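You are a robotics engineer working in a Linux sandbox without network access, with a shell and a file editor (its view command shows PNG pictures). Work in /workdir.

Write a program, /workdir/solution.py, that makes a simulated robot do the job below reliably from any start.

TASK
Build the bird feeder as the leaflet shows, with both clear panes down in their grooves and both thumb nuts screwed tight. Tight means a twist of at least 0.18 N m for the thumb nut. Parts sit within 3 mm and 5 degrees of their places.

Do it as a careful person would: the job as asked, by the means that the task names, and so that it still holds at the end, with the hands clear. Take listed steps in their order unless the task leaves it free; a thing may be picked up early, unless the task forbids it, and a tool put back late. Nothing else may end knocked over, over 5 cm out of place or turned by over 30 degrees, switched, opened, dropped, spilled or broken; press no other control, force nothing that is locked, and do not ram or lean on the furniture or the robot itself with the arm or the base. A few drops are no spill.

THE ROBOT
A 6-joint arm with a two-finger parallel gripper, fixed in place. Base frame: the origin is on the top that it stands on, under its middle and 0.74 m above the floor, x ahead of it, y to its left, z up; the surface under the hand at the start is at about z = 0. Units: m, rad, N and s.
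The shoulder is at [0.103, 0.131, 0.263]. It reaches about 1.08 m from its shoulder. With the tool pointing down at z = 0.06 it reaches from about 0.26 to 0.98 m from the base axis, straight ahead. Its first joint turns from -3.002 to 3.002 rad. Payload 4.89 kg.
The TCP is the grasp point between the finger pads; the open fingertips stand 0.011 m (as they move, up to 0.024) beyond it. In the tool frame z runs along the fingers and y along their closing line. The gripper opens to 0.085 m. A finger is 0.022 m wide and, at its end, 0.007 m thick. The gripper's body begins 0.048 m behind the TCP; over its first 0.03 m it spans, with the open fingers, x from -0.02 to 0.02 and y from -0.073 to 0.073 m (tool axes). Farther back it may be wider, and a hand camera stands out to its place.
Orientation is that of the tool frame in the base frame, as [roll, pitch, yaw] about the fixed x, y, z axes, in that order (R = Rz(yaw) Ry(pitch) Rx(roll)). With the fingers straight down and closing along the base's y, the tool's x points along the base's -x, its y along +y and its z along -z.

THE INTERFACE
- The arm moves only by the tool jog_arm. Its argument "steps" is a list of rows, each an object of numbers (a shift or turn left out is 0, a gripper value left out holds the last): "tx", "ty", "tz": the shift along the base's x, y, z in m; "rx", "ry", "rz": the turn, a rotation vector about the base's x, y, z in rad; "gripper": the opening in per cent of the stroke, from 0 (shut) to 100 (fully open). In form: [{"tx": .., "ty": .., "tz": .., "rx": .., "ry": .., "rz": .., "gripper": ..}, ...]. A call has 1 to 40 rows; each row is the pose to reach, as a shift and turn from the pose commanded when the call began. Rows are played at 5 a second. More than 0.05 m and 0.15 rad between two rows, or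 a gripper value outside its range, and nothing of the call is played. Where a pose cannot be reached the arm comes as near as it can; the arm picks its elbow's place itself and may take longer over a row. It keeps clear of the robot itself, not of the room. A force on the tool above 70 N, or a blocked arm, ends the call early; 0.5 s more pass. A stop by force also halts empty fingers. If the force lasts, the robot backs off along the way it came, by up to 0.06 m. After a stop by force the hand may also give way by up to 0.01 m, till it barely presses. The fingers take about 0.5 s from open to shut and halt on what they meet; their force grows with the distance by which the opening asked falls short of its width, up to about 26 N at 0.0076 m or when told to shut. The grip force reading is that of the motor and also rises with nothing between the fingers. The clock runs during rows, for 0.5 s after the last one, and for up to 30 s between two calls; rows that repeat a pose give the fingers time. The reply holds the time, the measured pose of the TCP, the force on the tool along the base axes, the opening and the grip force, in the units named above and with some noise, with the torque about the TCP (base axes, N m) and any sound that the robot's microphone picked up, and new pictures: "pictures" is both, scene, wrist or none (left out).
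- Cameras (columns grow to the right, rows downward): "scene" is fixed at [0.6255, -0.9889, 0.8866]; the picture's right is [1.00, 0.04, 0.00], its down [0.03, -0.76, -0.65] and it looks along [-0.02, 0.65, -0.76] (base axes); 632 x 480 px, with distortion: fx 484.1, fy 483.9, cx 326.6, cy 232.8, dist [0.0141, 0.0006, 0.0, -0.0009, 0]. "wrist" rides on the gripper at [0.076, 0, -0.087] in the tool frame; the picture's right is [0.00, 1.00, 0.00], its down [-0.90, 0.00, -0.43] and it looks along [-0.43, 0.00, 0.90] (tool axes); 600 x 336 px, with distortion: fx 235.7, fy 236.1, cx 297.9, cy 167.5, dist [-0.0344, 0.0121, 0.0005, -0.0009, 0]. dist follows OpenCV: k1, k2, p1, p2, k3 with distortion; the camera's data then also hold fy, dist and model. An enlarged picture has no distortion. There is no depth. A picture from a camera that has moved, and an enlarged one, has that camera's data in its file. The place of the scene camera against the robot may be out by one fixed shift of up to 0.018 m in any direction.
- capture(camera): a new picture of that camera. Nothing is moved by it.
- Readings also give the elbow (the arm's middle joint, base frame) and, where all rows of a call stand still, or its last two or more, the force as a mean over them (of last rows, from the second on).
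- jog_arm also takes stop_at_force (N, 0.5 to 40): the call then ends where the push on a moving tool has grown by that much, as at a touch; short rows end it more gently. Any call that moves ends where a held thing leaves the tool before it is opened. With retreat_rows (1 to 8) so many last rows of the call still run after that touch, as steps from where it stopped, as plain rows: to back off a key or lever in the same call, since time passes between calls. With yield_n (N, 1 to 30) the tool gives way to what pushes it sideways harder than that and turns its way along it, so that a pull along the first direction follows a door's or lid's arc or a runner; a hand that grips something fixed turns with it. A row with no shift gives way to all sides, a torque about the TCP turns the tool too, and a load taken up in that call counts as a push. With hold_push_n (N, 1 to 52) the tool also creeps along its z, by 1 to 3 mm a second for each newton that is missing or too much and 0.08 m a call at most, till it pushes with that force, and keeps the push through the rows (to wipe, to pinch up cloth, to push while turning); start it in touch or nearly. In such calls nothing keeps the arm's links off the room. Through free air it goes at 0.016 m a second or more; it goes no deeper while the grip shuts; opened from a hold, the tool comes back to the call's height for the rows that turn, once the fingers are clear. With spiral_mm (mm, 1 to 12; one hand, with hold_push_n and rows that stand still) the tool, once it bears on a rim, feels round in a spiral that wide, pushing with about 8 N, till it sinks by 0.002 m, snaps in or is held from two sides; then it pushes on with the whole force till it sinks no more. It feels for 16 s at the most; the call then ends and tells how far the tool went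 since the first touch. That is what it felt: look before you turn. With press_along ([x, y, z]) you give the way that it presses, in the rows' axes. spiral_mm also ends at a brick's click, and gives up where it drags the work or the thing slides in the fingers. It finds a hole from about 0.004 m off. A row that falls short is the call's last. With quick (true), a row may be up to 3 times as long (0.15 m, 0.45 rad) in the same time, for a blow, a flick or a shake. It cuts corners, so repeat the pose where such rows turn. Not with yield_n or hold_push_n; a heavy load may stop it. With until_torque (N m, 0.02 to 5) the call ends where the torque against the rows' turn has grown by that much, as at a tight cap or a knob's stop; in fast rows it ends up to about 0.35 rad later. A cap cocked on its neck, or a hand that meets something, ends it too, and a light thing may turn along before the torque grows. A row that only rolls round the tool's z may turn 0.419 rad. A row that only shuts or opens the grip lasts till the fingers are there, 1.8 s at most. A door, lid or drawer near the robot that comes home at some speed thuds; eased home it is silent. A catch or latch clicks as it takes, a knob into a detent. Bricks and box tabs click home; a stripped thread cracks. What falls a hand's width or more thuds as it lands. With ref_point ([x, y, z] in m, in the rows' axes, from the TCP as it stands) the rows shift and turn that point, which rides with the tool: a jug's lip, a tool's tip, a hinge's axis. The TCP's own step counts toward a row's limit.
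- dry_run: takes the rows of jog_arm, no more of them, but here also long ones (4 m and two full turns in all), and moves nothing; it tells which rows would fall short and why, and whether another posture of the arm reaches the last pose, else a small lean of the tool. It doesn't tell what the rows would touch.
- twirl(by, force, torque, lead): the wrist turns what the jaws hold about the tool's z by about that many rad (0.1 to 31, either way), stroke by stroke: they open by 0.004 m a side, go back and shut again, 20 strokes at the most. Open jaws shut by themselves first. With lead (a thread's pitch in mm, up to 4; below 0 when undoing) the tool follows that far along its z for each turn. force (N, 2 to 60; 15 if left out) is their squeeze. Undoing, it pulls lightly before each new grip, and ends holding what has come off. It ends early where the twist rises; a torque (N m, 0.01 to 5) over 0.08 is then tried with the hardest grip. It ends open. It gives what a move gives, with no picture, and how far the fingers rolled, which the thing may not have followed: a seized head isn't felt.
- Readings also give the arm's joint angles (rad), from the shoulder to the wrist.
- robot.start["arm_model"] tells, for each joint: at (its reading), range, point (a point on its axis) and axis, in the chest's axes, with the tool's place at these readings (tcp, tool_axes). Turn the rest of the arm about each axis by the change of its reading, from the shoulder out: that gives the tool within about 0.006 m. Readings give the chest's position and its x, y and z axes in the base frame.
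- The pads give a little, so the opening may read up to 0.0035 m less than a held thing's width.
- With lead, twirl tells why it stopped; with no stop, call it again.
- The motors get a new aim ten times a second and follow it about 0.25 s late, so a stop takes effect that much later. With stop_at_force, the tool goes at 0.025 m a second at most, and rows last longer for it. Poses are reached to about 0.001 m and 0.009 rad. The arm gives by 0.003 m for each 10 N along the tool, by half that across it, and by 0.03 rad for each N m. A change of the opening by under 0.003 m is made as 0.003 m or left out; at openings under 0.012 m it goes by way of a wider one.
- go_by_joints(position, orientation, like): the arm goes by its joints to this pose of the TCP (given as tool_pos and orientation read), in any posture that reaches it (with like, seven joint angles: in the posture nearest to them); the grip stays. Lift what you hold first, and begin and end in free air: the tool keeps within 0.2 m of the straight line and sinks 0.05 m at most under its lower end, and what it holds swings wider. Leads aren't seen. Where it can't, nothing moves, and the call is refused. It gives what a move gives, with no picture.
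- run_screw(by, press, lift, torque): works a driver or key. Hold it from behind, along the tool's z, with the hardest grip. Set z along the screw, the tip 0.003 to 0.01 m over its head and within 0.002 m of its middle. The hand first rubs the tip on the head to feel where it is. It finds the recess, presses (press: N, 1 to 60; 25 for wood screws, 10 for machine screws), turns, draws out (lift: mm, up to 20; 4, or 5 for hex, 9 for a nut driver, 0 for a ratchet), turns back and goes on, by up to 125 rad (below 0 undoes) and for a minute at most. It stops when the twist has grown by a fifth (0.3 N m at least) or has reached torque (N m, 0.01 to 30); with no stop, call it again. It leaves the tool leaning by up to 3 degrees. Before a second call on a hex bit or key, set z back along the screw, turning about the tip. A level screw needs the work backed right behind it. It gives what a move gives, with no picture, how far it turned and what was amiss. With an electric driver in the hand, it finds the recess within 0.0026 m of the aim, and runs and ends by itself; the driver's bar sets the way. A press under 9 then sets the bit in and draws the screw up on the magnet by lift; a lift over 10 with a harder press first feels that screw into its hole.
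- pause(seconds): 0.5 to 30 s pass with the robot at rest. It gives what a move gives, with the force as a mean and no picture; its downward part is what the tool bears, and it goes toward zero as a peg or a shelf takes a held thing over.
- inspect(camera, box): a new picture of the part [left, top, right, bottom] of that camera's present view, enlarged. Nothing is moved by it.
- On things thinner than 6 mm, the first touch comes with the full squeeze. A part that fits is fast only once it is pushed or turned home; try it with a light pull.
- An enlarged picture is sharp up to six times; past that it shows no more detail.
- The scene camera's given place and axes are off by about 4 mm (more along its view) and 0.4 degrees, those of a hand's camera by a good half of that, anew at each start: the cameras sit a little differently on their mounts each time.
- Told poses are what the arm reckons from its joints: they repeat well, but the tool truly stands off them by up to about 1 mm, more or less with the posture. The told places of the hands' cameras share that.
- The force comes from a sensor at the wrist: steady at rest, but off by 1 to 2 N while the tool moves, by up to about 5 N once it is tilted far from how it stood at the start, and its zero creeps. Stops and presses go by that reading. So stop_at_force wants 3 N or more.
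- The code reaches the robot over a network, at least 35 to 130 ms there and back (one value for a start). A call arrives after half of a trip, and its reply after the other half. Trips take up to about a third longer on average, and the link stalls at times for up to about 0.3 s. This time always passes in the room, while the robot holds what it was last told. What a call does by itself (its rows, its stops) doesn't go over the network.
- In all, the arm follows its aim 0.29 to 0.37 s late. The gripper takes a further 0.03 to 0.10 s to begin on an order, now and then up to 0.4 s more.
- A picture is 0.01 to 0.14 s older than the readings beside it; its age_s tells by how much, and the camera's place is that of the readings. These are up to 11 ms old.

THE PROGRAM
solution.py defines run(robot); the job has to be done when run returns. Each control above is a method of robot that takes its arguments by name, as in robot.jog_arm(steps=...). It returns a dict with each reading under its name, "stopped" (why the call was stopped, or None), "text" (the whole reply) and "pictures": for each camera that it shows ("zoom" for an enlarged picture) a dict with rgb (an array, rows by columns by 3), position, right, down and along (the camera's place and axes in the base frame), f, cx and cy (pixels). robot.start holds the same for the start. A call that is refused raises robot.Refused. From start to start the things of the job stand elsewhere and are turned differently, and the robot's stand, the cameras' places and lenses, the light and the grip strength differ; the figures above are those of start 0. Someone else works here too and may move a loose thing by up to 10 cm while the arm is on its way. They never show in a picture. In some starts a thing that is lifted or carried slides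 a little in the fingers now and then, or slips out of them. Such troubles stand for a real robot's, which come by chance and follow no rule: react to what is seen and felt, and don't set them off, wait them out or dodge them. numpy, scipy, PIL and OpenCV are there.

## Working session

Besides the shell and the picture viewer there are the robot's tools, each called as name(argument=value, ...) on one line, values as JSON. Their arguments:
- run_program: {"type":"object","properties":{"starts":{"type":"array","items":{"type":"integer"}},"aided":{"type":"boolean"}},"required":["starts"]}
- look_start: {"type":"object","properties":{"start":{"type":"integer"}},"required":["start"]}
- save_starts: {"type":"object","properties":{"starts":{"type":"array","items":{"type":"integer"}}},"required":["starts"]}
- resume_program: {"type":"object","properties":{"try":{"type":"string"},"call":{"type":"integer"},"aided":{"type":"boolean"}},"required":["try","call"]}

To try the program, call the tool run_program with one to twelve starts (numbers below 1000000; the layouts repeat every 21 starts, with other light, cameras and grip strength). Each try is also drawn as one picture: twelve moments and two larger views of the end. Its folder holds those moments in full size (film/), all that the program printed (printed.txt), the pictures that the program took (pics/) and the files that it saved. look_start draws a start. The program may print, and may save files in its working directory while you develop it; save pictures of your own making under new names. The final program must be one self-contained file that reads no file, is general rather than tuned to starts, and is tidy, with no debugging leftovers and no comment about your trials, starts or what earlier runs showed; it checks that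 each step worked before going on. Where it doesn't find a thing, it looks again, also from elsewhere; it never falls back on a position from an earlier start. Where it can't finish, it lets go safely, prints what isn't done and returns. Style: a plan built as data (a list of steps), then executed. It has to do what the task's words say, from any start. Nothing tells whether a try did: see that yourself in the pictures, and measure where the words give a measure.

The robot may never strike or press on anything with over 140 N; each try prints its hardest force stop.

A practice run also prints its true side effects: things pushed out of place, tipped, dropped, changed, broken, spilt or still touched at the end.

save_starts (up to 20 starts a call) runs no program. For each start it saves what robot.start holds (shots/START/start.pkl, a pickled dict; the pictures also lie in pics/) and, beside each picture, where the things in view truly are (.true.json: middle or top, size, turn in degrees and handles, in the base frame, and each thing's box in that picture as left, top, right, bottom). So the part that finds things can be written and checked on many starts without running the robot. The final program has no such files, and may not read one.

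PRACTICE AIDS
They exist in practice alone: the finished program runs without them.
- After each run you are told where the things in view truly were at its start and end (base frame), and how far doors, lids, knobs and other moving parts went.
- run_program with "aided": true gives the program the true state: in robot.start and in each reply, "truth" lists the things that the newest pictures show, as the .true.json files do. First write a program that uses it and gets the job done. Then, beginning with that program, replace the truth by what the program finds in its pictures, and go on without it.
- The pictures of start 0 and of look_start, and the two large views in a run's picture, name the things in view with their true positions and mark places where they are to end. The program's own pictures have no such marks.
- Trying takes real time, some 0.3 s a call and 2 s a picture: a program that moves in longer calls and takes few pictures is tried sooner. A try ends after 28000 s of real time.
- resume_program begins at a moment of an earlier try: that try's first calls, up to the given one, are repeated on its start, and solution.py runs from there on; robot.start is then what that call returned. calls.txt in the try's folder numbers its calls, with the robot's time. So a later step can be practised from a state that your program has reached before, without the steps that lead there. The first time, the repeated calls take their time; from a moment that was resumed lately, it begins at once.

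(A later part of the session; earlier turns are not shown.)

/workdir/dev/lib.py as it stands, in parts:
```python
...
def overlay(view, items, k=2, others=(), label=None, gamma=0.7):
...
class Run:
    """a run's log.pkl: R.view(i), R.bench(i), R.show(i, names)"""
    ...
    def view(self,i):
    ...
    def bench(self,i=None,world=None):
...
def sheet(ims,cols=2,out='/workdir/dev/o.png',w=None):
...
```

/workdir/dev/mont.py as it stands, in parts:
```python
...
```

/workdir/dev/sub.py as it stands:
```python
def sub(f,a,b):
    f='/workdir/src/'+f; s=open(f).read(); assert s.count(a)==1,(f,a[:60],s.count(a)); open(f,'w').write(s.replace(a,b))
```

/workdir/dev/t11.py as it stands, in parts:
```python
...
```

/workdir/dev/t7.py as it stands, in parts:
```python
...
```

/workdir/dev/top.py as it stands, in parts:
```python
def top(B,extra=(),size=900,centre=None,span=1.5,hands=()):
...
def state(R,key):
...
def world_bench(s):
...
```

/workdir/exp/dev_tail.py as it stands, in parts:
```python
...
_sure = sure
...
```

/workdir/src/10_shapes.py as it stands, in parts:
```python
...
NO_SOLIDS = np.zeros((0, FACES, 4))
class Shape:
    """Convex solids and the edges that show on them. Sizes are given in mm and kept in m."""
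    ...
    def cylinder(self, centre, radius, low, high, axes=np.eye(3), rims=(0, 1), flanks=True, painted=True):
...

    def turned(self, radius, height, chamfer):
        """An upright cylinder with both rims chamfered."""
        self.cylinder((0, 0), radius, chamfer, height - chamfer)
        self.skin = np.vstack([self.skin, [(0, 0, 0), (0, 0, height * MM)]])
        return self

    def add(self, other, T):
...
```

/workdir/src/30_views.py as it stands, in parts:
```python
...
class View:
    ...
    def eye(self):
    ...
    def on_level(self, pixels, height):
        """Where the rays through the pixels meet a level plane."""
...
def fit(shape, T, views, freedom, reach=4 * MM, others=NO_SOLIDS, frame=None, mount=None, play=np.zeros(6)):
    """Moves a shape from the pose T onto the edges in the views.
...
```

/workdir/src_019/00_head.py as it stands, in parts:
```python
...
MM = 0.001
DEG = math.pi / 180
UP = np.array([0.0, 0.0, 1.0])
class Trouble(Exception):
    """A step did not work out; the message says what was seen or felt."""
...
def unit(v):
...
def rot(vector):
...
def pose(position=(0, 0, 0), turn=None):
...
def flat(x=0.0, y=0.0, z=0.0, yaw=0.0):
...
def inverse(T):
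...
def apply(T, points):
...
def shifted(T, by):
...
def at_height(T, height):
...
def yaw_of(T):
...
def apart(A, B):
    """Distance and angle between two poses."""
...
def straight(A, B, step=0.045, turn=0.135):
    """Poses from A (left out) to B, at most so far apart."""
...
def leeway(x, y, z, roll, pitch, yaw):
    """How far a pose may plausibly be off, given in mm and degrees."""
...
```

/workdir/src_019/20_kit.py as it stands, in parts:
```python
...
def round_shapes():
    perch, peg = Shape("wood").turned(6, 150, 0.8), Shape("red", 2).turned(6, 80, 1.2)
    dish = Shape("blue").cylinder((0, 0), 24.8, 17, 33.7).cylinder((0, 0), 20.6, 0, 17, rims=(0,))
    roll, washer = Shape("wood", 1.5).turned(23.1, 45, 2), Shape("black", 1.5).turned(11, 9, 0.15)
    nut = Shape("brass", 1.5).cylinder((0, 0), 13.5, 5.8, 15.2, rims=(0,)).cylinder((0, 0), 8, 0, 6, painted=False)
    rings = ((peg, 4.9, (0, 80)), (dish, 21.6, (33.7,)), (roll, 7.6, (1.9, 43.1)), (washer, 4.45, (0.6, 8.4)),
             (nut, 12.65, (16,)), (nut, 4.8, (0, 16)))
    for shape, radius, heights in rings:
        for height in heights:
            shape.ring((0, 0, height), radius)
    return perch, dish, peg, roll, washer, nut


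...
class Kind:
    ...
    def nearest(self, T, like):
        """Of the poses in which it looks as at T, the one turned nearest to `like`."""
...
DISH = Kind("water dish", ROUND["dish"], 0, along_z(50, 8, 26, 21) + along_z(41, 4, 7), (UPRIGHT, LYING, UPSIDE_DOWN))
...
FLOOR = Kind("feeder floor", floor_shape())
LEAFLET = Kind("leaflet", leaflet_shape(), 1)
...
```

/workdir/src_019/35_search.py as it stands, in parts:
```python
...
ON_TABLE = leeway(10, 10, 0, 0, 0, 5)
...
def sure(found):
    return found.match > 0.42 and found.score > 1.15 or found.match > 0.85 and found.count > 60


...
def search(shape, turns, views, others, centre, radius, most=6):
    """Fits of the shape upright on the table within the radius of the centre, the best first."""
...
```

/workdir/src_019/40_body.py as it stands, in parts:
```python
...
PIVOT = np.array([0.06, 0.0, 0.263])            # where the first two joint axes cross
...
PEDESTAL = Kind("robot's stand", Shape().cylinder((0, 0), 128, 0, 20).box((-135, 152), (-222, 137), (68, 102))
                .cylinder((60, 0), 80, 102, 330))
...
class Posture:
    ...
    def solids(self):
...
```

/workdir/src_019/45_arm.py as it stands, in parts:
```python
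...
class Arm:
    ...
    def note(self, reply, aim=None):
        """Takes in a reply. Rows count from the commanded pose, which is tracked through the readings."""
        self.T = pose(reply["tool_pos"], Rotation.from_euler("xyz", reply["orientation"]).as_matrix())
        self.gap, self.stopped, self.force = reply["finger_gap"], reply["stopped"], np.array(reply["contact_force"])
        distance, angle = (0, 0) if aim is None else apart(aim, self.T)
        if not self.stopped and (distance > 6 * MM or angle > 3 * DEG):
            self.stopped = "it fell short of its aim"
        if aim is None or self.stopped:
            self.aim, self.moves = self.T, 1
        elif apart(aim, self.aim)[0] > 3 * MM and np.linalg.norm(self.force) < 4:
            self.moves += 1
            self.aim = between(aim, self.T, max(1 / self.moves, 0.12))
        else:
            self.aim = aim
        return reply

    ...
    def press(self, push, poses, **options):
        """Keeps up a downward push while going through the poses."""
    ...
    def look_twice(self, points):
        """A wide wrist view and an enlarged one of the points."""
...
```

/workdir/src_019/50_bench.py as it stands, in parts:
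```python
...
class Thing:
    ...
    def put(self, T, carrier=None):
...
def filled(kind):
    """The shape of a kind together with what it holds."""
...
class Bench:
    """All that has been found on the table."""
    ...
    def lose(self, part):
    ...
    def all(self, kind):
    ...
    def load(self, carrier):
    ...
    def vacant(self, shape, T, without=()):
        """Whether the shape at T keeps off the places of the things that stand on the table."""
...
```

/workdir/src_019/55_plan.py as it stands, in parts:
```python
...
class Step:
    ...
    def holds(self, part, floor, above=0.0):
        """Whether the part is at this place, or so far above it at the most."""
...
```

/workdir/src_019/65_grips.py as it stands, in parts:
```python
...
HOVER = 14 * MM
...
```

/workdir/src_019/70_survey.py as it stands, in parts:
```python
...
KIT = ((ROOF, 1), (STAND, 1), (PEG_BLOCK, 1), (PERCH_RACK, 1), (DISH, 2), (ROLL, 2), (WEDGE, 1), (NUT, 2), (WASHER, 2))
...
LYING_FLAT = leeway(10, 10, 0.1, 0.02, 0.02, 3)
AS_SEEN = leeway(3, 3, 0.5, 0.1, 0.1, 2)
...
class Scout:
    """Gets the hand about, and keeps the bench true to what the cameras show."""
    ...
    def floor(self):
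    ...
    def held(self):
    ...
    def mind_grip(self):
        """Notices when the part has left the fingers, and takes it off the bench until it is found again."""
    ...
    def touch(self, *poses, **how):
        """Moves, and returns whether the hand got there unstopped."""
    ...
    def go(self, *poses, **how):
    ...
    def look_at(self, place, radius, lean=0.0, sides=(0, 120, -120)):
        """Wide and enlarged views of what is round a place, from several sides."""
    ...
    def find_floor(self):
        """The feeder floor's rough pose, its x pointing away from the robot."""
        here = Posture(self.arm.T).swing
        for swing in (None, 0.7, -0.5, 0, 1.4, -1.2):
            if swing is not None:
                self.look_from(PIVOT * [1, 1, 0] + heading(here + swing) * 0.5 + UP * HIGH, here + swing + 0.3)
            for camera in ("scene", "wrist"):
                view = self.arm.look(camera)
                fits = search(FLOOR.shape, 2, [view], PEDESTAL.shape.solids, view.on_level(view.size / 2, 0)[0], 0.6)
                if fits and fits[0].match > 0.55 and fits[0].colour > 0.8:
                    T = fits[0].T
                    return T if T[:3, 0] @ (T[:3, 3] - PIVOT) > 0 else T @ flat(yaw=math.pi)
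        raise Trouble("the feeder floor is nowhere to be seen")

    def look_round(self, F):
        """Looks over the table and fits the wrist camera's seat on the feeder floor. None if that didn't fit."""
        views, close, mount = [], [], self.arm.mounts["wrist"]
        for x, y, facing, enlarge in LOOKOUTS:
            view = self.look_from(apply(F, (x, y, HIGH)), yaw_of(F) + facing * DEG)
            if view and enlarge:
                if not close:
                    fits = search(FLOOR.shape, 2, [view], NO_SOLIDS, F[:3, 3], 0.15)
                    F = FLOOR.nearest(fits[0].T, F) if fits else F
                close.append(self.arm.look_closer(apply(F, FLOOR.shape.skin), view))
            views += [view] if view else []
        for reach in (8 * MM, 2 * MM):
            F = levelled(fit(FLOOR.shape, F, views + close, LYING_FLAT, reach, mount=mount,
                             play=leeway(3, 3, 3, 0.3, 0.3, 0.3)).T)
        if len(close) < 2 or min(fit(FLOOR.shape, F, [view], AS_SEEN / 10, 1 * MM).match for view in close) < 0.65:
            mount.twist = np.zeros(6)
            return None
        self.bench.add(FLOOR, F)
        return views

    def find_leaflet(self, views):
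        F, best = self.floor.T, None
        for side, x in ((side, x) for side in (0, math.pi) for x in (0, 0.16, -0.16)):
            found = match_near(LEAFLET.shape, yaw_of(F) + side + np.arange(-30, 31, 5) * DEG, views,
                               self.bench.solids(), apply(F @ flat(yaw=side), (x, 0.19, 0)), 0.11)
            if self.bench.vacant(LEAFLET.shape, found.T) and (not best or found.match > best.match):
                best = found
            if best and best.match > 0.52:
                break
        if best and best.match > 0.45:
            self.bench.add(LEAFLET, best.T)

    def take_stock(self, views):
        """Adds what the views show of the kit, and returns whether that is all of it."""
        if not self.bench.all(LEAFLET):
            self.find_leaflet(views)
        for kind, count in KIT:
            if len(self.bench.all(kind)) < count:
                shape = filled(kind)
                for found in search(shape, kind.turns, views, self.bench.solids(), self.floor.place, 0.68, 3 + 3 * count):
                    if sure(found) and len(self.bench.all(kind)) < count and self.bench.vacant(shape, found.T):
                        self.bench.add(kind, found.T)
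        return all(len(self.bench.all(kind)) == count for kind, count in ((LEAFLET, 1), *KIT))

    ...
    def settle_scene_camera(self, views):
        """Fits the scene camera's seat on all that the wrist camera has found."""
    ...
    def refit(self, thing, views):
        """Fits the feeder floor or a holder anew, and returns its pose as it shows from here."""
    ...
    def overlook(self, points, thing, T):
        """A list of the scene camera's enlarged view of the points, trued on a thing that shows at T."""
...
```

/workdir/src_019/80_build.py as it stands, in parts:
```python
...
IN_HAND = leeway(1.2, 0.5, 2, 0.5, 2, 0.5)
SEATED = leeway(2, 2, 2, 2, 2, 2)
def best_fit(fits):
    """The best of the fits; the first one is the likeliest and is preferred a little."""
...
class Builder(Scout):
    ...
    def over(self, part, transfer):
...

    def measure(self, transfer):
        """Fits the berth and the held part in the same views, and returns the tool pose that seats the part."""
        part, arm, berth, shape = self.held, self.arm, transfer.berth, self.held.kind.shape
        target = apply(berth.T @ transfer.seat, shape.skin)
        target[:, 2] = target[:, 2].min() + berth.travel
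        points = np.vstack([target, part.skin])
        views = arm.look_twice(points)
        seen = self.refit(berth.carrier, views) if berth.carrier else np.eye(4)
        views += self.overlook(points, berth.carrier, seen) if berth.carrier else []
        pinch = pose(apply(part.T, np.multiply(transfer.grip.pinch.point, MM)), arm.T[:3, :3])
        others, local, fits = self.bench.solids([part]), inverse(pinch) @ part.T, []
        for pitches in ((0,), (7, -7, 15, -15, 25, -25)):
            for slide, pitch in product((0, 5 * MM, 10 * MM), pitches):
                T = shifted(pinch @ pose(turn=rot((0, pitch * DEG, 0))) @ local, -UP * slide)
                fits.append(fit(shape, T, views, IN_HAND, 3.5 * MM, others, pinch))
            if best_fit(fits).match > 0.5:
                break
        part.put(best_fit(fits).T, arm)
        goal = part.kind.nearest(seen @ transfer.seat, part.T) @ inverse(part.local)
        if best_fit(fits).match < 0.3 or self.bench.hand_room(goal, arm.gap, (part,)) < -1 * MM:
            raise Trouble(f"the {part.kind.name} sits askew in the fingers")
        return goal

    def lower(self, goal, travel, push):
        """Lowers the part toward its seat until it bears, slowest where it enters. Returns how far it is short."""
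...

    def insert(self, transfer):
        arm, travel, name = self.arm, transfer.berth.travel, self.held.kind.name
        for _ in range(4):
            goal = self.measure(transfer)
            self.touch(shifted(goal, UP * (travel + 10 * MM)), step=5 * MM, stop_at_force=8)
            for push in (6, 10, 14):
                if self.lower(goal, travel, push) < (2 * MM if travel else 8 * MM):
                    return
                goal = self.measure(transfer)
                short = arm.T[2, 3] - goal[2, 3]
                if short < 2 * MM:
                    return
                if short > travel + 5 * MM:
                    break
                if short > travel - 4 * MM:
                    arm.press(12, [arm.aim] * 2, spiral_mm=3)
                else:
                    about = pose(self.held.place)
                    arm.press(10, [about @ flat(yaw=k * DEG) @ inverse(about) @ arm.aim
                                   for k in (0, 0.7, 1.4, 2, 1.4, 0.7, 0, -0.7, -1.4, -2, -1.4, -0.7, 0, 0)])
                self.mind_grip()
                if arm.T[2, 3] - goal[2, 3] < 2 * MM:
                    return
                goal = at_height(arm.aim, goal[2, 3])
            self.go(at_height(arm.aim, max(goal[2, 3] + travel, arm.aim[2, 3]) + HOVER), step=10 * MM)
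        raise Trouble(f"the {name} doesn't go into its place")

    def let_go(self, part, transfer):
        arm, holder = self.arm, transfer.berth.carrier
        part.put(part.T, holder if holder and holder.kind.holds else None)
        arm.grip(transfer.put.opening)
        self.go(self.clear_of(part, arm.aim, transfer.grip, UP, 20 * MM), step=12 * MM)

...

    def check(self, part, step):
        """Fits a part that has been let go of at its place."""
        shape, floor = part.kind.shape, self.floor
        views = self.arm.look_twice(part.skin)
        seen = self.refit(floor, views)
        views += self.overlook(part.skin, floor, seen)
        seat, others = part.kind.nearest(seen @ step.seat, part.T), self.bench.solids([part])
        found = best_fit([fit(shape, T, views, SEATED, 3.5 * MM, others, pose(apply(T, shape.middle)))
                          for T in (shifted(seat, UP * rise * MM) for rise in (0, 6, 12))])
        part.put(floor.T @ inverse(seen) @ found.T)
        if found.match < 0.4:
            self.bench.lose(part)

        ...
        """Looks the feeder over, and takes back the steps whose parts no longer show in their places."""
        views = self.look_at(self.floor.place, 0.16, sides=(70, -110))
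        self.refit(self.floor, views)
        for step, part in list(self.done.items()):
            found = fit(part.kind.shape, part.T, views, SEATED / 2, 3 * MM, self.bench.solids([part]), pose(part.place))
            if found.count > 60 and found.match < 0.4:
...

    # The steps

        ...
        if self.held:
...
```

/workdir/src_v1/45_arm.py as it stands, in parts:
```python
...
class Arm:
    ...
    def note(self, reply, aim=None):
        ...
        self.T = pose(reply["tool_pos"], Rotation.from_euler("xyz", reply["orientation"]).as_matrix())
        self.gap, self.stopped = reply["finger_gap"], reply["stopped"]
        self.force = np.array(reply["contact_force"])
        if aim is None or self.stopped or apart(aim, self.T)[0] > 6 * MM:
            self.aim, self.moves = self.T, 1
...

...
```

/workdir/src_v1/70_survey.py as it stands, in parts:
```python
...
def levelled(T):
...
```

View /workdir/dev/o.png

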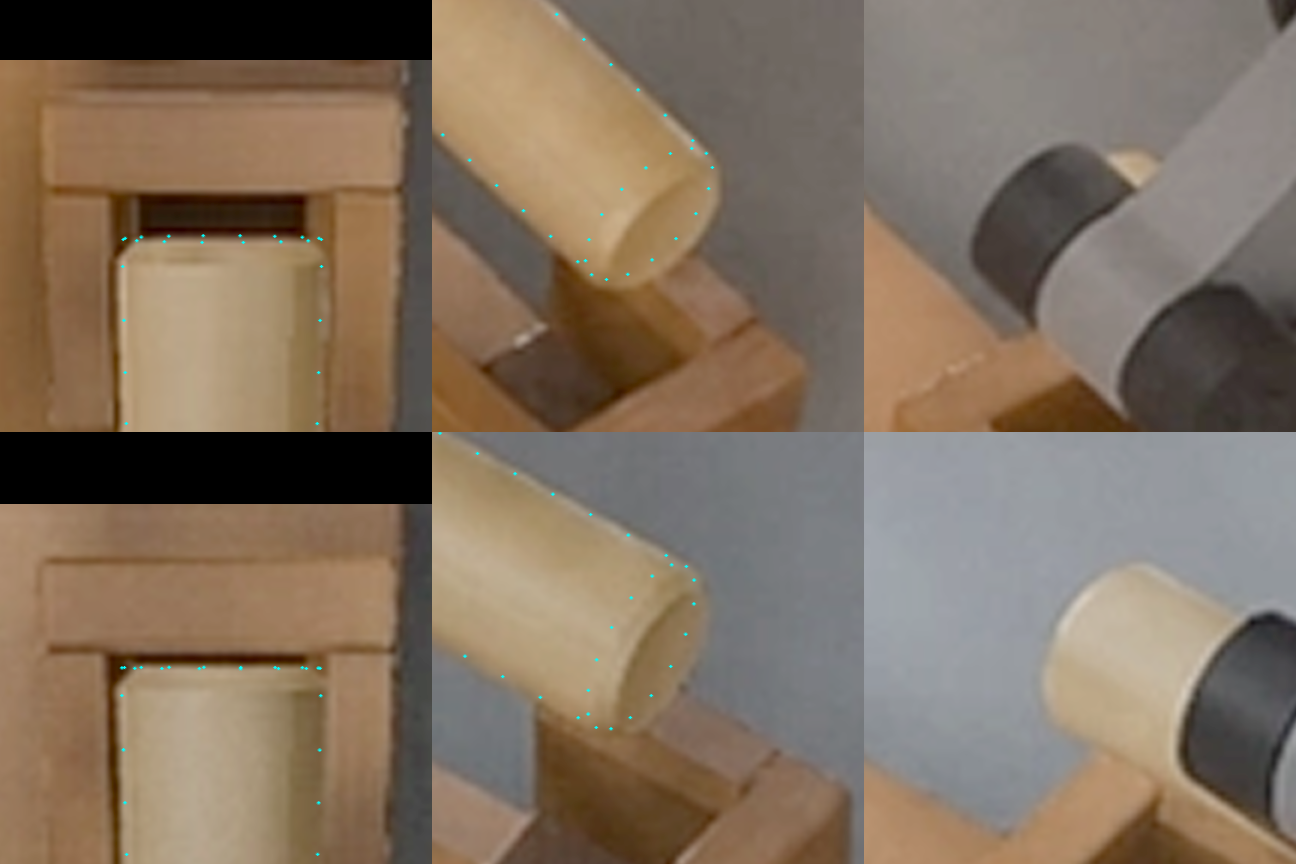

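```bash
cd /workdir
cat > /tmp/e.py <<'EOF'
exec(open('/workdir/dev/sub.py').read())
sub('20_kit.py','''Shape("wood").turned(6, 150, 0.8), Shape("red", 2).turned(6, 80, 1.2)''','''Shape("wood").turned(6, 150, 1.2, rims=()), Shape("red", 2).turned(6, 80, 1.2)''')
sub('20_kit.py','''    rings = ((peg, 4.9, (0, 80)), (dish, 21.6, (33.7,)), (roll, 7.6, (1.9, 43.1)), (washer, 4.45, (0.6, 8.4)),
             (nut, 12.65, (16,)), (nut, 4.8, (0, 16)))''','''    rings = ((perch, 4.8, (0, 150)), (peg, 4.9, (0, 80)), (dish, 21.6, (33.7,)), (roll, 7.6, (1.9, 43.1)),
             (washer, 4.45, (0.6, 8.4)), (nut, 12.65, (16,)), (nut, 4.8, (0, 16)))''')
sub('10_shapes.py','''    def turned(self, radius, height, chamfer):
        """An upright cylinder with both rims chamfered."""
        self.cylinder((0, 0), radius, chamfer, height - chamfer)''','''    def turned(self, radius, height, chamfer, **how):
        """An upright cylinder with both rims chamfered."""
        self.cylinder((0, 0), radius, chamfer, height - chamfer, **how)''')
sub('45_arm.py','''        self.gap, self.stopped, self.force = reply["finger_gap"], reply["stopped"], np.array(reply["contact_force"])
''','''        self.gap, self.stopped = reply["finger_gap"], reply["stopped"]
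        self.force, self.torque = np.array(reply["contact_force"]), np.array(reply["wrist_torque"])
''')
sub('70_survey.py','''    def look_round(self, F):
        """Looks over the table and fits the wrist camera's seat on the feeder floor. None if that didn't fit."""
        views, close, mount = [], [], self.arm.mounts["wrist"]
''','''    def settle_wrist_camera(self, F, views, close):
        """Fits the wrist camera's seat so that the feeder floor shows in one place from all sides. Returns that."""
        mount, yaws = self.arm.mounts["wrist"], yaw_of(F) + np.arange(-2, 3) * DEG
        mount.twist = np.zeros(6)
        shown = [match_near(FLOOR.shape, yaws, [view], NO_SOLIDS, F[:3, 3], 16 * MM).T - F for view in close]
        effects = np.vstack([np.hstack([np.eye(2), -view.told[:2, :3]]) for view in close])
        shifts = np.linalg.lstsq(effects, np.concatenate([T[:2, 3] for T in shown]), rcond=0.05)[0]
        F, mount.twist[:3] = shifted(F, (*shifts[:2], 0)), shifts[2:]
        for reach in (6 * MM, 4 * MM, 2 * MM):
            F = levelled(fit(FLOOR.shape, F, views + close, LYING_FLAT, reach, mount=mount,
                             play=leeway(3, 3, 3, 0.3, 0.3, 0.3)).T)
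        return F

    def look_round(self, F):
        """Looks over the table from all sides of the feeder floor. Returns the views, or None if they disagree."""
        views, close = [], []
''')
sub('70_survey.py','''        for reach in (8 * MM, 2 * MM):
            F = levelled(fit(FLOOR.shape, F, views + close, LYING_FLAT, reach, mount=mount,
                             play=leeway(3, 3, 3, 0.3, 0.3, 0.3)).T)
        if len(close) < 2 or min(fit(FLOOR.shape, F, [view], AS_SEEN / 10, 1 * MM).match for view in close) < 0.65:
            mount.twist = np.zeros(6)
            return None
''','''        F = self.settle_wrist_camera(F, views, close) if close else F
        if len(close) < 2 or min(fit(FLOOR.shape, F, [view], AS_SEEN / 10, 1 * MM).match for view in close) < 0.6:
            return None
''')
sub('80_build.py','''    def measure(self, transfer):
        """Fits the berth and the held part in the same views, and returns the tool pose that seats the part."""
''','''    def measure(self, transfer, touched=False):
        """Fits the berth and the held part in the same views, and returns the tool pose that seats the part."""
''')
sub('80_build.py','''        for pitches in ((0,), (7, -7, 15, -15, 25, -25)):
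            for slide, pitch in product((0, 5 * MM, 10 * MM), pitches):
                T = shifted(pinch @ pose(turn=rot((0, pitch * DEG, 0))) @ local, -UP * slide)
                fits.append(fit(shape, T, views, IN_HAND, 3.5 * MM, others, pinch))
            if best_fit(fits).match > 0.5:
                break
''','''        for pitches, enough in (((0,), 0.85 + touched), ((4, -4, 9, -9), 0.75), ((15, -15, 22, -22, 30, -30), 0.7),
                                ((38, -38, 46, -46, 54, -54, 62, -62, 70, -70), 0)):
            for pitch, slide in product(pitches, (0, 5 * MM, 10 * MM, -5 * MM)):
                T = shifted(pinch @ pose(turn=rot((0, pitch * DEG, 0))) @ local, -UP * slide)
                fits.append(fit(shape, T, views, IN_HAND, 3.5 * MM, others, pinch))
            if best_fit(fits).match > enough:
                break
''')
s=open('/workdir/src/80_build.py').read()
i,j=s.index('    def insert(self'),s.index('    def let_go(')
s=s[:i]+'''    def dips_in(self, goal, travel):
        """Dips a long part into its guides and tells whether it is free; one end that catches would tip it over."""
        arm, entry = self.arm, goal[2, 3] + travel
        force, torque = arm.force, arm.torque
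        free = self.touch(*straight(arm.aim, at_height(goal, entry + 3 * MM), 3 * MM),
                          *straight(at_height(goal, entry + 3 * MM), at_height(goal, entry - 4.5 * MM), 1 * MM),
                          stop_at_force=5)
        return free and arm.force[2] - force[2] < 2.5 and abs((arm.torque - torque) @ arm.T[:3, 1]) < 0.1

    def feel(self, entering):
        """Works a part loose that bears: round in a spiral at the entry, and with a wriggle farther down."""
        arm, about = self.arm, pose(self.held.place)
        if entering:
            arm.press(12, [arm.aim] * 2, spiral_mm=3)
        else:
            arm.press(10, [about @ flat(yaw=k * DEG) @ inverse(about) @ arm.aim
                           for k in (0, 0.7, 1.4, 2, 1.4, 0.7, 0, -0.7, -1.4, -2, -1.4, -0.7, 0, 0)])
        self.mind_grip()

    def insert(self, transfer):
        """Lowers the held part into its berth, going by sight and then by feel."""
        arm, part, travel, aside = self.arm, self.held, transfer.berth.travel, np.zeros(3)
        long = travel and np.ptp(apply(transfer.seat, part.kind.shape.skin)[:, :2], axis=0).max() > 0.12
        for attempt in range(6):
            goal = shifted(self.measure(transfer), aside)
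            self.touch(shifted(goal, UP * (travel + 10 * MM)), step=5 * MM, stop_at_force=8)
            for push in (6, 10, 14):
                wary = long and attempt < 3 and push == 6
                if (not wary or self.dips_in(goal, travel)) and self.lower(goal, travel, push) < (2 if travel else 8) * MM:
                    return
                before, goal = part.skin, self.measure(transfer, touched=True)
                short, rise = arm.T[2, 3] - goal[2, 3], (part.skin - before)[:, 2]
                if long and np.ptp(rise) > 4 * MM:
                    aside = 0.5 * aside + unit((part.place - before[rise.argmax()]) * [1, 1, 0]) * MM
                    break
                if short < 2 * MM:
                    return
                if short > travel + (-8 if wary else 5) * MM:
                    break
                self.feel(short > travel - 4 * MM)
                if arm.T[2, 3] - goal[2, 3] < 2 * MM:
                    return
                goal = at_height(arm.aim, goal[2, 3])
            self.go(at_height(arm.aim, max(goal[2, 3] + travel, arm.aim[2, 3]) + HOVER), step=10 * MM)
        raise Trouble(f"the {part.kind.name} doesn't go into its place")

'''+s[j:]
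i,j=s.index('    def check(self'),s.index('    # The steps')
s=s[:i]+'''    def judge(self, part, step, views, seen):
        """Fits a part at and above its place on the floor that shows at `seen`. Returns its match and its rival's."""
        shape, others = part.kind.shape, self.bench.solids([part])
        seat = part.kind.nearest(seen @ step.seat, part.T)
        fits = [fit(shape, T, views, SEATED, 3.5 * MM, others, pose(apply(T, shape.middle)))
                for T in (shifted(seat, UP * rise * MM) for rise in (0, 6, 12))]
        best = best_fit(fits)
        part.put(self.floor.T @ inverse(seen) @ best.T, part.carrier)
        return best.match, max([found.match for found in fits if apart(found.T, best.T)[0] > 3 * MM], default=0)

    def shows_from_all_sides(self, part, step):
        views = self.look_at(part.place, part.kind.shape.radius + 0.04, 20 * DEG, (60, 180, -60))
        return self.judge(part, step, views, self.refit(self.floor, views))[0] > 0.45

    def check(self, part, step):
        """Fits a part that has been let go of at its place, and looks from other sides where that leaves a doubt."""
        views = self.arm.look_twice(part.skin)
        seen = self.refit(self.floor, views)
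        match, rival = self.judge(part, step, views + self.overlook(part.skin, self.floor, seen), seen)
        plain = match > max(0.7, rival + 0.1) and step.holds(part, self.floor, step.thread * MM)
        if not plain and not self.shows_from_all_sides(part, step):
            self.bench.lose(part)

    def audit(self):
        """Looks the feeder over, and takes back the steps whose parts no longer show in their places."""
        views = self.look_at(self.floor.place, 0.16, sides=(70, -110))
        self.refit(self.floor, views)
        fits = {step: fit(part.kind.shape, part.T, views, SEATED / 2, 3 * MM, self.bench.solids([part]), pose(part.place))
                for step, part in self.done.items()}
        for step, part in list(self.done.items()):
            if fits[step].count > 60 and fits[step].match < 0.45:
                if not (self.shows_from_all_sides(part, step) and step.holds(part, self.floor)):
                    self.bench.lose(self.done.pop(step))

'''+s[j:]
open('/workdir/src/80_build.py','w').write(s)
EOF
python3 /tmp/e.py; python3 dev/t11.py 018_start3 018_start12 | grep ' 0 m'
cat > dev/t6.py <<'EOF'
"""offline survey on the logged views"""
exec(open('/workdir/dev/lib.py').read())
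import resource, types
for run in sys.argv[1:]:
    R=Run(run); L=R.log; old=R.mounts['wrist'].twist.copy(); R.mounts['wrist'].twist=np.zeros(6); olds=R.mounts['scene'].twist.copy(); R.mounts['scene'].twist=np.zeros(6)
    idx=[i for i,l in enumerate(L) if l['tag']=='look_round'][:10]
    V=[R.view(i) for i in idx if not L[i]['zoom']]; C=[R.view(i) for i in idx if L[i]['zoom']]
    S=Scout.__new__(Scout); S.bench=Bench(); S.arm=types.SimpleNamespace(mounts=R.mounts); t0=time.process_time()
    v=R.view(0); f=search(FLOOR.shape,2,[v],PEDESTAL.shape.solids,v.on_level(v.size/2,0)[0],.6)[0]; F=f.T if f.T[:3,0]@(f.T[:3,3]-PIVOT)>0 else f.T@flat(yaw=math.pi)
    F=FLOOR.nearest(search(FLOOR.shape,2,V[:1],NO_SOLIDS,F[:3,3],.15)[0].T,F)
    F=S.settle_wrist_camera(F,V,C); S.bench.add(FLOOR,F); t1=time.process_time()
    print(run,'scene %.2f %.2f'%(f.match,f.colour),'twist',R.mounts['wrist'].twist[:3]*1000,'was',old[:3]*1000,[round(fit(FLOOR.shape,F,[v],AS_SEEN/10,MM).match,2) for v in C],end=' ')
    seen=[]; _sure=sure
    def sure(f): seen.append((f.match,f.colour,_sure(f))); return _sure(f)
    _mn=match_near; lm=[]
    def match_near(shape,*a):
        r=_mn(shape,*a)
        if shape is LEAFLET.shape: lm.append(round(r.match,2))
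        return r
    ok=S.take_stock(V); sure=_sure; match_near=_mn; t2=time.process_time(); a=np.array(seen,float)
    sc=[R.view(i) for i,l in enumerate(L) if l['tag']=='survey' and i>0][-2:]
    if len(sc)==2 and ok: S.settle_scene_camera(sc)
    print('all' if ok else 'MISSING %d'%(24-len(S.bench.things)),'leaflet',lm,'weakest',a[a[:,2]>0][:,:2][np.argsort(a[a[:,2]>0][:,:2].sum(1))[:2]].ravel(),'best false',a[a[:,2]==0][:,:2][np.argsort(-a[a[:,2]==0][:,:2].sum(1))[:1]].ravel(),'scene d',(R.mounts['scene'].twist-olds)[:3]*1000,'cpu %.0f %.0f %.0f mem %d'%(t1-t0,t2-t1,time.process_time()-t2,resource.getrusage(0).ru_maxrss/1000),flush=True)
EOF
(python3 dev/t6.py 019_start{18,1,4,5,7,13} > /tmp/a.txt 2>&1 &); python3 dev/t6.py 019_start{14,15,16,17,19} 018_start{3,12}; cat /tmp/a.txt
```

```text
018_start3 1 0 m 0.97 moved(tool) [-0.58 -0.11  0.42] pitch 0.1 mid in tool [-1.04 -0.11 17.46] truth-est [-0.64  0.77 -0.43]
018_start3 2 0 m 0.96 moved(tool) [-0.45 -0.17  0.55] pitch -0.1 mid in tool [-0.77 -0.17 15.91] truth-est [-0.24  0.8  -1.17]
018_start12 1 0 m 0.96 moved(tool) [-0.82 -0.1   2.89] pitch 0.1 mid in tool [-0.88 -0.1  19.42] truth-est [ 0.27 -0.53 -0.46]
018_start12 2 0 m 0.91 moved(tool) [-0.45 -0.08  0.78] pitch 0.5 mid in tool [ 0.28 -0.08 16.58] truth-est [ 0.05  0.26 -1.18]
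019_start14 scene 0.84 0.99 twist [-1.27  1.59 -1.37] was [-1.19  1.4  -1.29] [0.79, 0.82, 0.79] all leaflet [0.58] weakest [0.51 0.73 0.46 0.8 ] best false [0.42 0.78] scene d [-0.05  0.03 -0.15] cpu 7 26 1 mem 439
019_start15 scene 0.78 0.99 twist [0.81 0.12 0.08] was [0.89 0.07 0.06] [0.87, 0.87, 0.85] all leaflet [0.58] weakest [0.67 0.8  0.54 0.99] best false [0.47 0.6 ] scene d [ 1.81  0.35 -0.49] cpu 6 30 2 mem 457
019_start16 scene 0.71 0.96 twist [ 0.64 -1.1   2.33] was [ 0.74 -1.12  2.36] [0.86, 0.89, 0.87] all leaflet [0.5, 0.51, 0.55] weakest [0.71 0.92 0.91 0.75] best false [0.4  0.73] scene d [-0.51 -0.04  0.13] cpu 7 33 2 mem 468
019_start17 scene 0.60 0.99 twist [ 0.39  1.61 -4.13] was [ 0.48  1.49 -4.03] [0.83, 0.84, 0.83] all leaflet [0.45, 0.47, 0.52, 0.23, 0.26, 0.22] weakest [0.48 0.68 0.44 0.77] best false [0.37 0.96] scene d [ 0.75  0.54 -0.43] cpu 8 34 2 mem 476
019_start19 scene 0.65 1.00 twist [ 1.38 -0.04 -0.47] was [ 1.43 -0.06 -0.39] [0.81, 0.84, 0.81] all leaflet [0.49, 0.34, 0.4, 0.3, 0.24, 0.26] weakest [0.85 0.45 0.48 0.84] best false [0.39 0.97] scene d [-0.53 -0.74 -0.21] cpu 8 32 2 mem 481
018_start3 scene 0.63 0.98 twist [-0.67 -0.8   0.32] was [-0.69 -1.04  0.4 ] [0.85, 0.85, 0.83] all leaflet [0.62] weakest [0.46 0.72 0.52 0.82] best false [0.41 0.89] scene d [1.2  0.8  0.23] cpu 8 28 2 mem 481
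018_start12 scene 0.81 0.98 twist [-0.71  0.7  -1.22] was [-0.71  0.49 -1.15] [0.85, 0.89, 0.85] all leaflet [0.59] weakest [0.42 0.84 0.86 0.61] best false [0.35 0.93] scene d [-0.58 -0.11 -0.24] cpu 9 30 2 mem 481
019_start18 scene 0.71 0.96 twist [ 2.34  2.71 -0.47] was [0. 0. 0.] [0.85, 0.89, 0.87] all leaflet [0.58] weakest [0.44 0.75 0.43 0.76] best false [0.38 0.77] scene d [ 1.08 -2.38 -9.59] cpu 7 25 1 mem 423
019_start1 scene 0.66 0.99 twist [-3.66  1.27 -0.52] was [-3.63  1.1  -0.41] [0.85, 0.86, 0.86] all leaflet [0.55] weakest [0.43 0.82 0.46 0.89] best false [0.55 0.54] scene d [ 0.14  1.32 -0.23] cpu 6 29 2 mem 451
019_start4 scene 0.72 0.96 twist [ 0.53  0.17 -4.02] was [ 0.71  0.17 -3.96] [0.78, 0.82, 0.79] MISSING 1 leaflet [0.38, 0.41, 0.38, 0.22, 0.2, 0.19] weakest [0.55 0.65 0.58 0.65] best false [0.4  0.87] scene d [-10.7    2.1   13.34] cpu 7 26 0 mem 451
019_start5 scene 0.59 1.00 twist [ 0.07 -1.08 -3.23] was [ 0.03 -1.13 -3.14] [0.83, 0.84, 0.8] MISSING 2 leaflet [0.41, 0.4, 0.3, 0.21, 0.18, 0.22] weakest [0.43 0.72 0.67 0.58] best false [0.48 0.66] scene d [-0.08  4.19 -0.96] cpu 8 28 0 mem 451
019_start7 scene 0.77 1.00 twist [ 0.26  1.4  -5.09] was [ 0.4   1.21 -5.06] [0.77, 0.79, 0.76] MISSING 1 leaflet [0.43, 0.45, 0.39, 0.16, 0.18, 0.17] weakest [0.57 0.7  0.64 0.76] best false [0.34 0.82] scene d [ 1.55 -0.18 -2.45] cpu 7 31 0 mem 451
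019_start13 scene 0.72 0.99 twist [-1.23 -0.09  1.98] was [-1.09 -0.25  2.08] [0.76, 0.81, 0.8] all leaflet [0.55] weakest [0.5  0.73 0.57 0.69] best false [0.41 0.57] scene d [ 0.78 -1.47 -1.35] cpu 9 30 2 mem 469
```

```bash
cd /workdir; cat > dev/t13.py <<'EOF'
"""true and false candidates of take_stock"""
exec(open('/workdir/dev/lib.py').read())
import types
out=[]
for run in sys.argv[2:]:
    R=Run(run); L=R.log; W,_=state(R,'s0')
    idx=[i for i,l in enumerate(L) if l['tag']=='look_round'][:10]
    V=[R.view(i) for i in idx if not L[i]['zoom']]
    B=Bench(); F=B.add(FLOOR,W.all(FLOOR)[0].T)
    for side, x in ((side, x) for side in (0, math.pi) for x in (0, 0.16, -0.16)):
        f=match_near(LEAFLET.shape, yaw_of(F.T) + side + np.arange(-30, 31, 5) * DEG, V, B.solids(), apply(F.T @ flat(yaw=side), (x, 0.19, 0)), 0.11)
        out.append((run,'leaflet',apart(f.T,W.all(LEAFLET)[0].T)[0]<.015,f.match,f.colour,f.count,B.vacant(LEAFLET.shape,f.T)))
    B.add(LEAFLET,W.all(LEAFLET)[0].T)
    for kind,count in KIT:
        shape=filled(kind); fs=search(shape,kind.turns,V,B.solids(),F.place,.68,3+3*count)
        for f in fs: out.append((run,kind.name,any(math.dist(f.T[:2,3],t.T[:2,3])<.008 for t in W.all(kind)),f.match,f.colour,f.count,B.vacant(shape,f.T)))
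        for t in W.all(kind): B.add(kind,t.T)
pickle.dump(out,open('/tmp/c%s.pkl'%sys.argv[1],'wb'))
EOF
(python3 dev/t13.py 1 019_start{1,4,5,7,13,14} &); python3 dev/t13.py 2 019_start{15,16,17,19} 018_start{3,12}; sleep 20; cat > dev/t14.py <<'EOF'
import pickle,numpy as np
o=sum((pickle.load(open('/tmp/c%d.pkl'%i,'rb')) for i in (1,2)),[])
for k in dict.fromkeys(x[1] for x in o):
    t=sorted({(round(x[3],2),round(float(x[4]),2),x[5]) for x in o if x[1]==k and x[2]},key=lambda x:x[0]+x[1]); f=sorted({(round(x[3],2),round(float(x[4]),2),x[5]) for x in o if x[1]==k and not x[2] and x[6]},key=lambda x:-x[0]-x[1])
    print('%-12s'%k,'true',t[:3],'min m',min(x[0] for x in t),'med',t[len(t)//2],'| false',f[:3],'max m',max([x[0] for x in f] or [0]))
EOF
python3 dev/t14.py
```

```text
leaflet      true [(0.4, 0.57, 470), (0.41, 0.57, 463), (0.42, 0.57, 307)] min m 0.38 med (0.45, 0.66, 379) | false [(0.65, 0.56, 302), (0.55, 0.52, 242), (0.57, 0.49, 285)] max m 0.65
roof         true [(0.83, 0.98, 1621), (0.83, 0.98, 1459), (0.86, 0.96, 1469)] min m 0.83 med (0.89, 0.97, 1736) | false [] max m 0
gable stand  true [(0.63, 0.82, 4073), (0.62, 0.9, 4858), (0.67, 0.91, 4946)] min m 0.62 med (0.73, 0.9, 5127) | false [(0.33, 0.67, 244), (0.27, 0.63, 4685), (0.24, 0.62, 4400)] max m 0.33
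peg block    true [(0.79, 0.78, 1189), (0.87, 0.73, 1183), (0.85, 0.77, 1107)] min m 0.79 med (0.91, 0.75, 1334) | false [(0.86, 0.0, 29), (0.5, 0.0, 66), (0.5, 0.0, 50)] max m 0.86
perch rack   true [(0.73, 0.95, 2335), (0.78, 0.95, 2370), (0.85, 0.9, 2250)] min m 0.73 med (0.83, 0.94, 2333) | false [(0.3, 0.71, 102), (0.2, 0.72, 304), (0.18, 0.67, 226)] max m 0.33
water dish   true [(0.48, 0.66, 535), (0.58, 0.7, 460), (0.52, 0.79, 597)] min m 0.48 med (0.68, 0.79, 532) | false [] max m 0
suet roll    true [(0.78, 0.91, 718), (0.77, 0.93, 700), (0.82, 0.92, 758)] min m 0.77 med (0.87, 0.94, 756) | false [(0.48, 0.68, 56), (0.26, 0.75, 104), (0.32, 0.65, 833)] max m 0.49
seed wedge   true [(0.73, 0.97, 699), (0.81, 1.0, 628), (0.85, 0.97, 708)] min m 0.73 med (0.92, 0.97, 666) | false [(0.55, 0.99, 62), (0.73, 0.34, 127), (0.26, 0.72, 125)] max m 0.73
thumb nut    true [(0.85, 0.45, 479), (0.86, 0.47, 359), (0.84, 0.51, 470)] min m 0.72 med (0.85, 0.74, 475) | false [(0.99, 0.0, 4), (0.16, 0.0, 86), (0.16, 0.0, 82)] max m 0.99
washer       true [(0.94, 0.58, 337), (0.75, 0.97, 337), (0.75, 0.97, 336)] min m 0.75 med (0.86, 0.98, 337) | false [(0.57, 0.49, 105), (0.49, 0.57, 63), (0.44, 0.6, 196)] max m 1.0
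```

```bash
cd /workdir; python3 - <<'EOF'
import pickle
o=sum((pickle.load(open('/tmp/c%d.pkl'%i,'rb')) for i in (1,2)),[])
for r in dict.fromkeys(x[0] for x in o): print(r,' '.join('%s%.2f/%d%s'%('*'*x[2],x[3],x[5],'' if x[6] else 'x') for x in o if x[0]==r and x[1]=='leaflet'))
EOF
cat > dev/t15.py <<'EOF'
exec(open('/workdir/dev/lib.py').read())
ims=[]
for run,ii in (('019_start4',(1,5)),('019_start15',(1,5))):
    R=Run(run); W,_=state(R,'s0')
    for i in ii: ims.append(overlay(R.view(i),[(t.kind.shape,t.T) for t in W.all(LEAFLET)+W.all(DISH)],1.5,W.solids()))
sheet(ims,2,w=800)
EOF
python3 dev/t15.py
```

```text
019_start1 *0.54/547 *0.52/438 0.48/565 0.28/991 0.23/950 0.26/1000
019_start4 *0.38/424 0.41/275 *0.38/424 0.22/975 0.20/991 0.17/1024
019_start5 *0.41/463 *0.40/470 0.43/417 0.22/1091 0.16/1000 0.23/1029
019_start7 *0.42/517 *0.45/577 0.39/499 0.16/990 0.18/991 0.16/1022
019_start13 *0.52/536 *0.51/408 0.42/490 0.22/1003 0.31/1056 0.22/1048
019_start14 *0.42/307 0.43/127 0.57/285 0.26/997 0.23/948 0.22/1014
019_start15 *0.58/352 0.55/242 0.55/333 0.29/1073 0.18/961 0.31/1046
019_start16 *0.50/511 *0.51/386 *0.55/366 0.26/640x 0.22/982 0.24/768x
019_start17 *0.46/482 *0.47/543 *0.52/463 0.23/1023 0.18/1004 0.22/739
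019_start19 *0.49/531 0.34/474 0.37/503 0.30/1039 0.24/1016 0.24/1019
018_start3 *0.61/482 *0.45/379 0.46/375 0.22/1010 0.20/940 0.24/782x
018_start12 *0.58/504 0.65/302 0.56/484 0.28/962 0.26/923 0.27/955
```

View /workdir/dev/o.png

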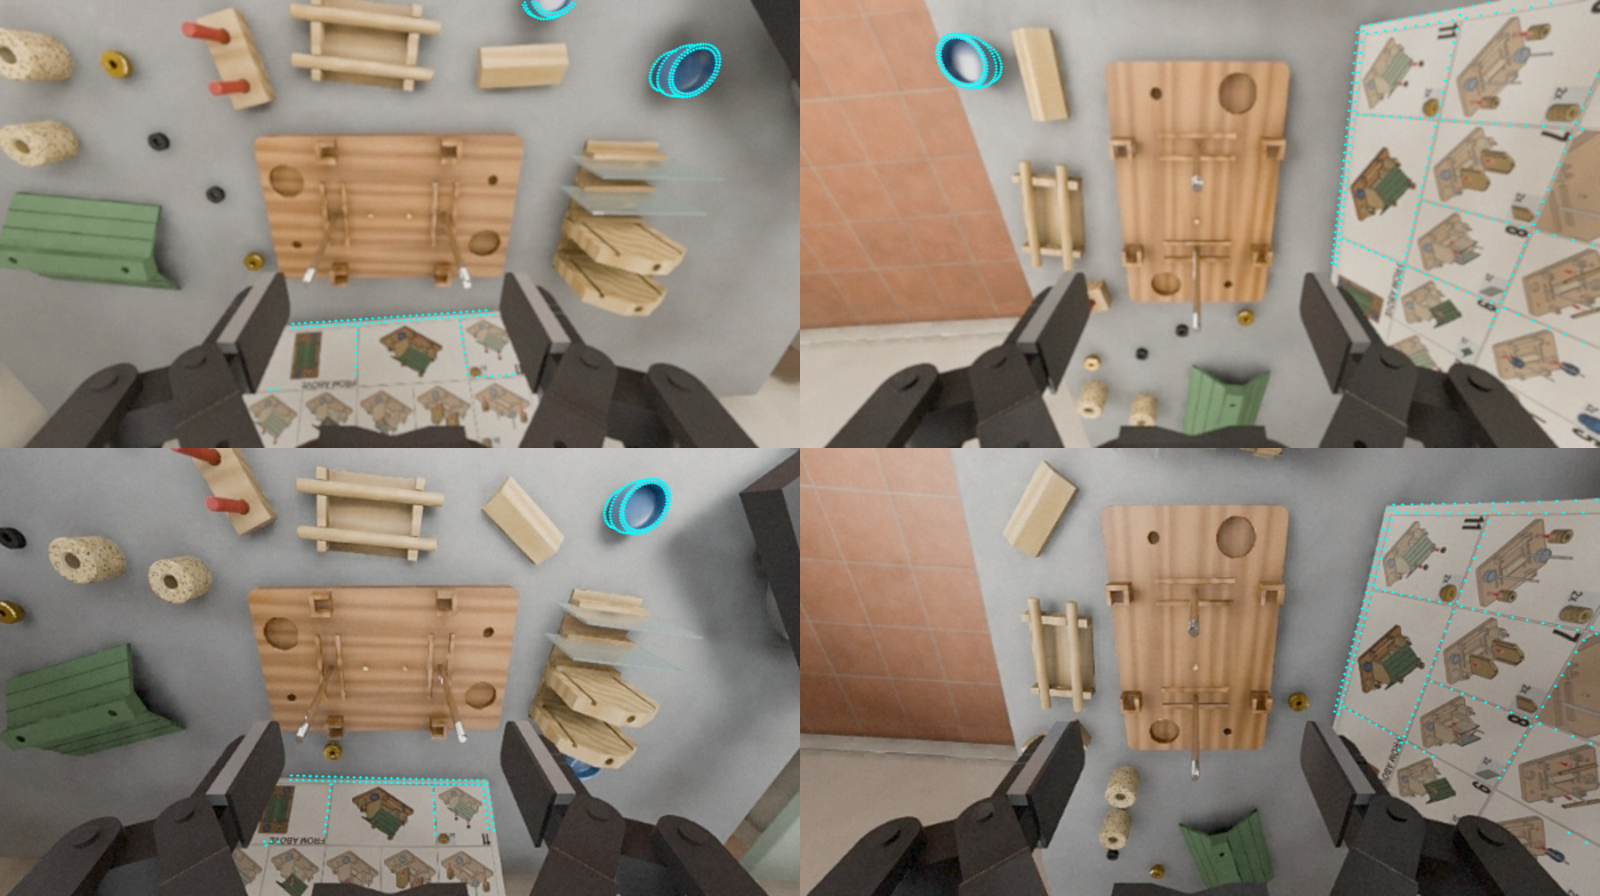

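```bash
cd /workdir; cat > /tmp/e.py <<'EOF'
exec(open('/workdir/dev/sub.py').read())
s=open('/workdir/src/70_survey.py').read()
i,j=s.index('    def find_leaflet('),s.index('    def take_stock(')
s=s[:i]+'''    def find_leaflet(self, views):
        """The leaflet stands along one of the feeder floor's long sides; its faint grid tells where."""
        F, shape, others, fits = self.floor.T, LEAFLET.shape, self.bench.solids(), []
        for side, x in product((0, math.pi), (0, 0.16, -0.16)):
            T = match_near(shape, yaw_of(F) + side + np.arange(-30, 31, 5) * DEG, views, others,
                           apply(F @ flat(yaw=side), (x, 0.19, 0)), 0.11).T
            fits += [fit(shape, T, views, ON_TABLE, 3 * MM, others)] * self.bench.vacant(shape, T)
        best = max(fits, key=lambda found: (found.match - 0.3) * found.count, default=None)
        if best and best.match > 0.33:
            self.bench.add(LEAFLET, best.T)

'''+s[j:]
open('/workdir/src/70_survey.py','w').write(s)
sub('35_search.py','''    return found.match > 0.42 and found.score > 1.15 or found.match > 0.85 and found.count > 60''','''    return found.count > 70 and (found.match > 0.42 and found.score > 1.1 or found.match > 0.85)''')
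sub('70_survey.py','fits[0].match > 0.55 and','fits[0].match > 0.45 and')
EOF
python3 /tmp/e.py; cat > dev/t16.py <<'EOF'
exec(open('/workdir/dev/lib.py').read())
for run in sys.argv[1:]:
    R=Run(run); L=R.log; W,_=state(R,'s0')
    idx=[i for i,l in enumerate(L) if l['tag']=='look_round'][:10]
    V=[R.view(i) for i in idx if not L[i]['zoom']]
    B=Bench(); F=B.add(FLOOR,W.all(FLOOR)[0].T); out=''; t0=time.time()
    for side, x in ((side, x) for side in (0, math.pi) for x in (0, 0.16, -0.16)):
        T=match_near(LEAFLET.shape, yaw_of(F.T) + side + np.arange(-30, 31, 5) * DEG, V, B.solids(), apply(F.T @ flat(yaw=side), (x, 0.19, 0)), 0.11).T
        f=fit(LEAFLET.shape,T,V,ON_TABLE,3*MM,B.solids()); d=apart(f.T,W.all(LEAFLET)[0].T)[0]
        out+=' %s%.2f/%d=%d'%('*' if d<.015 else '(%d)'%(d*1000) if d<.2 else '',f.match,f.count,(f.match-.3)*f.count)
    print(run,out,'%.0fs'%(time.time()-t0),(inverse(F.T)@W.all(LEAFLET)[0].T)[:2,3]*1000,'%.0f'%(yaw_of(inverse(F.T)@W.all(LEAFLET)[0].T)/DEG))
EOF
(python3 dev/t16.py 019_start{1,4,5,7,13,14} > /tmp/a.txt &); python3 dev/t16.py 019_start{15,16,17,19} 018_start{3,12}; sleep 3; cat /tmp/a.txt
```

```text
019_start15  *0.53/412=96 (86)0.50/363=72 (163)0.55/356=89 0.24/1581=-92 0.21/1466=-134 0.26/1569=-64 4s [ 50.77 204.98] -3
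019_start16  *0.51/633=134 *0.52/626=135 *0.51/633=134 0.20/1196=-119 0.22/1491=-122 0.21/1290=-110 4s [-26.21 164.35] 3
019_start17  *0.49/654=122 *0.49/655=122 *0.49/654=121 0.20/1472=-145 0.21/1444=-135 0.21/1171=-109 4s [ 36.1  154.43] 2
019_start19  *0.47/716=119 (53)0.34/808=29 (83)0.41/629=66 0.24/1550=-99 0.23/1555=-106 0.22/1465=-116 4s [-26.11 146.81] -5
018_start3  *0.60/608=185 *0.47/621=103 (81)0.53/603=135 0.20/1545=-150 0.21/1472=-130 0.21/1331=-117 4s [ -1.24 169.61] 2
018_start12  *0.58/631=176 (78)0.67/552=204 (85)0.58/689=191 0.25/1402=-66 0.28/1410=-34 0.23/1392=-92 4s [-27.75 164.79] 13
019_start1  *0.53/751=170 *0.52/758=164 (79)0.50/750=148 0.26/1419=-62 0.26/1481=-62 0.24/1399=-80 4s [  5.31 143.31] 4
019_start4  *0.35/471=25 (83)0.34/396=15 *0.35/471=25 0.20/1437=-140 0.21/1482=-137 0.16/1490=-215 4s [ 16.42 191.39] 5
019_start5  *0.35/627=31 *0.35/627=31 (89)0.48/545=99 0.18/1544=-183 0.15/1367=-210 0.21/1478=-132 4s [ 62.6  171.99] -12
019_start7  *0.45/680=102 *0.45/680=103 (81)0.41/668=72 0.14/1472=-229 0.18/1291=-155 0.15/1488=-221 4s [ 22.93 141.29] 2
019_start13  *0.58/692=191 *0.53/692=160 (91)0.44/592=85 0.22/1511=-124 0.30/1599=3 0.19/1538=-162 4s [ 65.78 152.1 ] -7
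019_start14  *0.45/334=48 (53)0.38/312=24 (82)0.59/307=88 0.23/1437=-95 0.23/1433=-96 0.20/1475=-147 4s [ 20.39 211.15] 1
```

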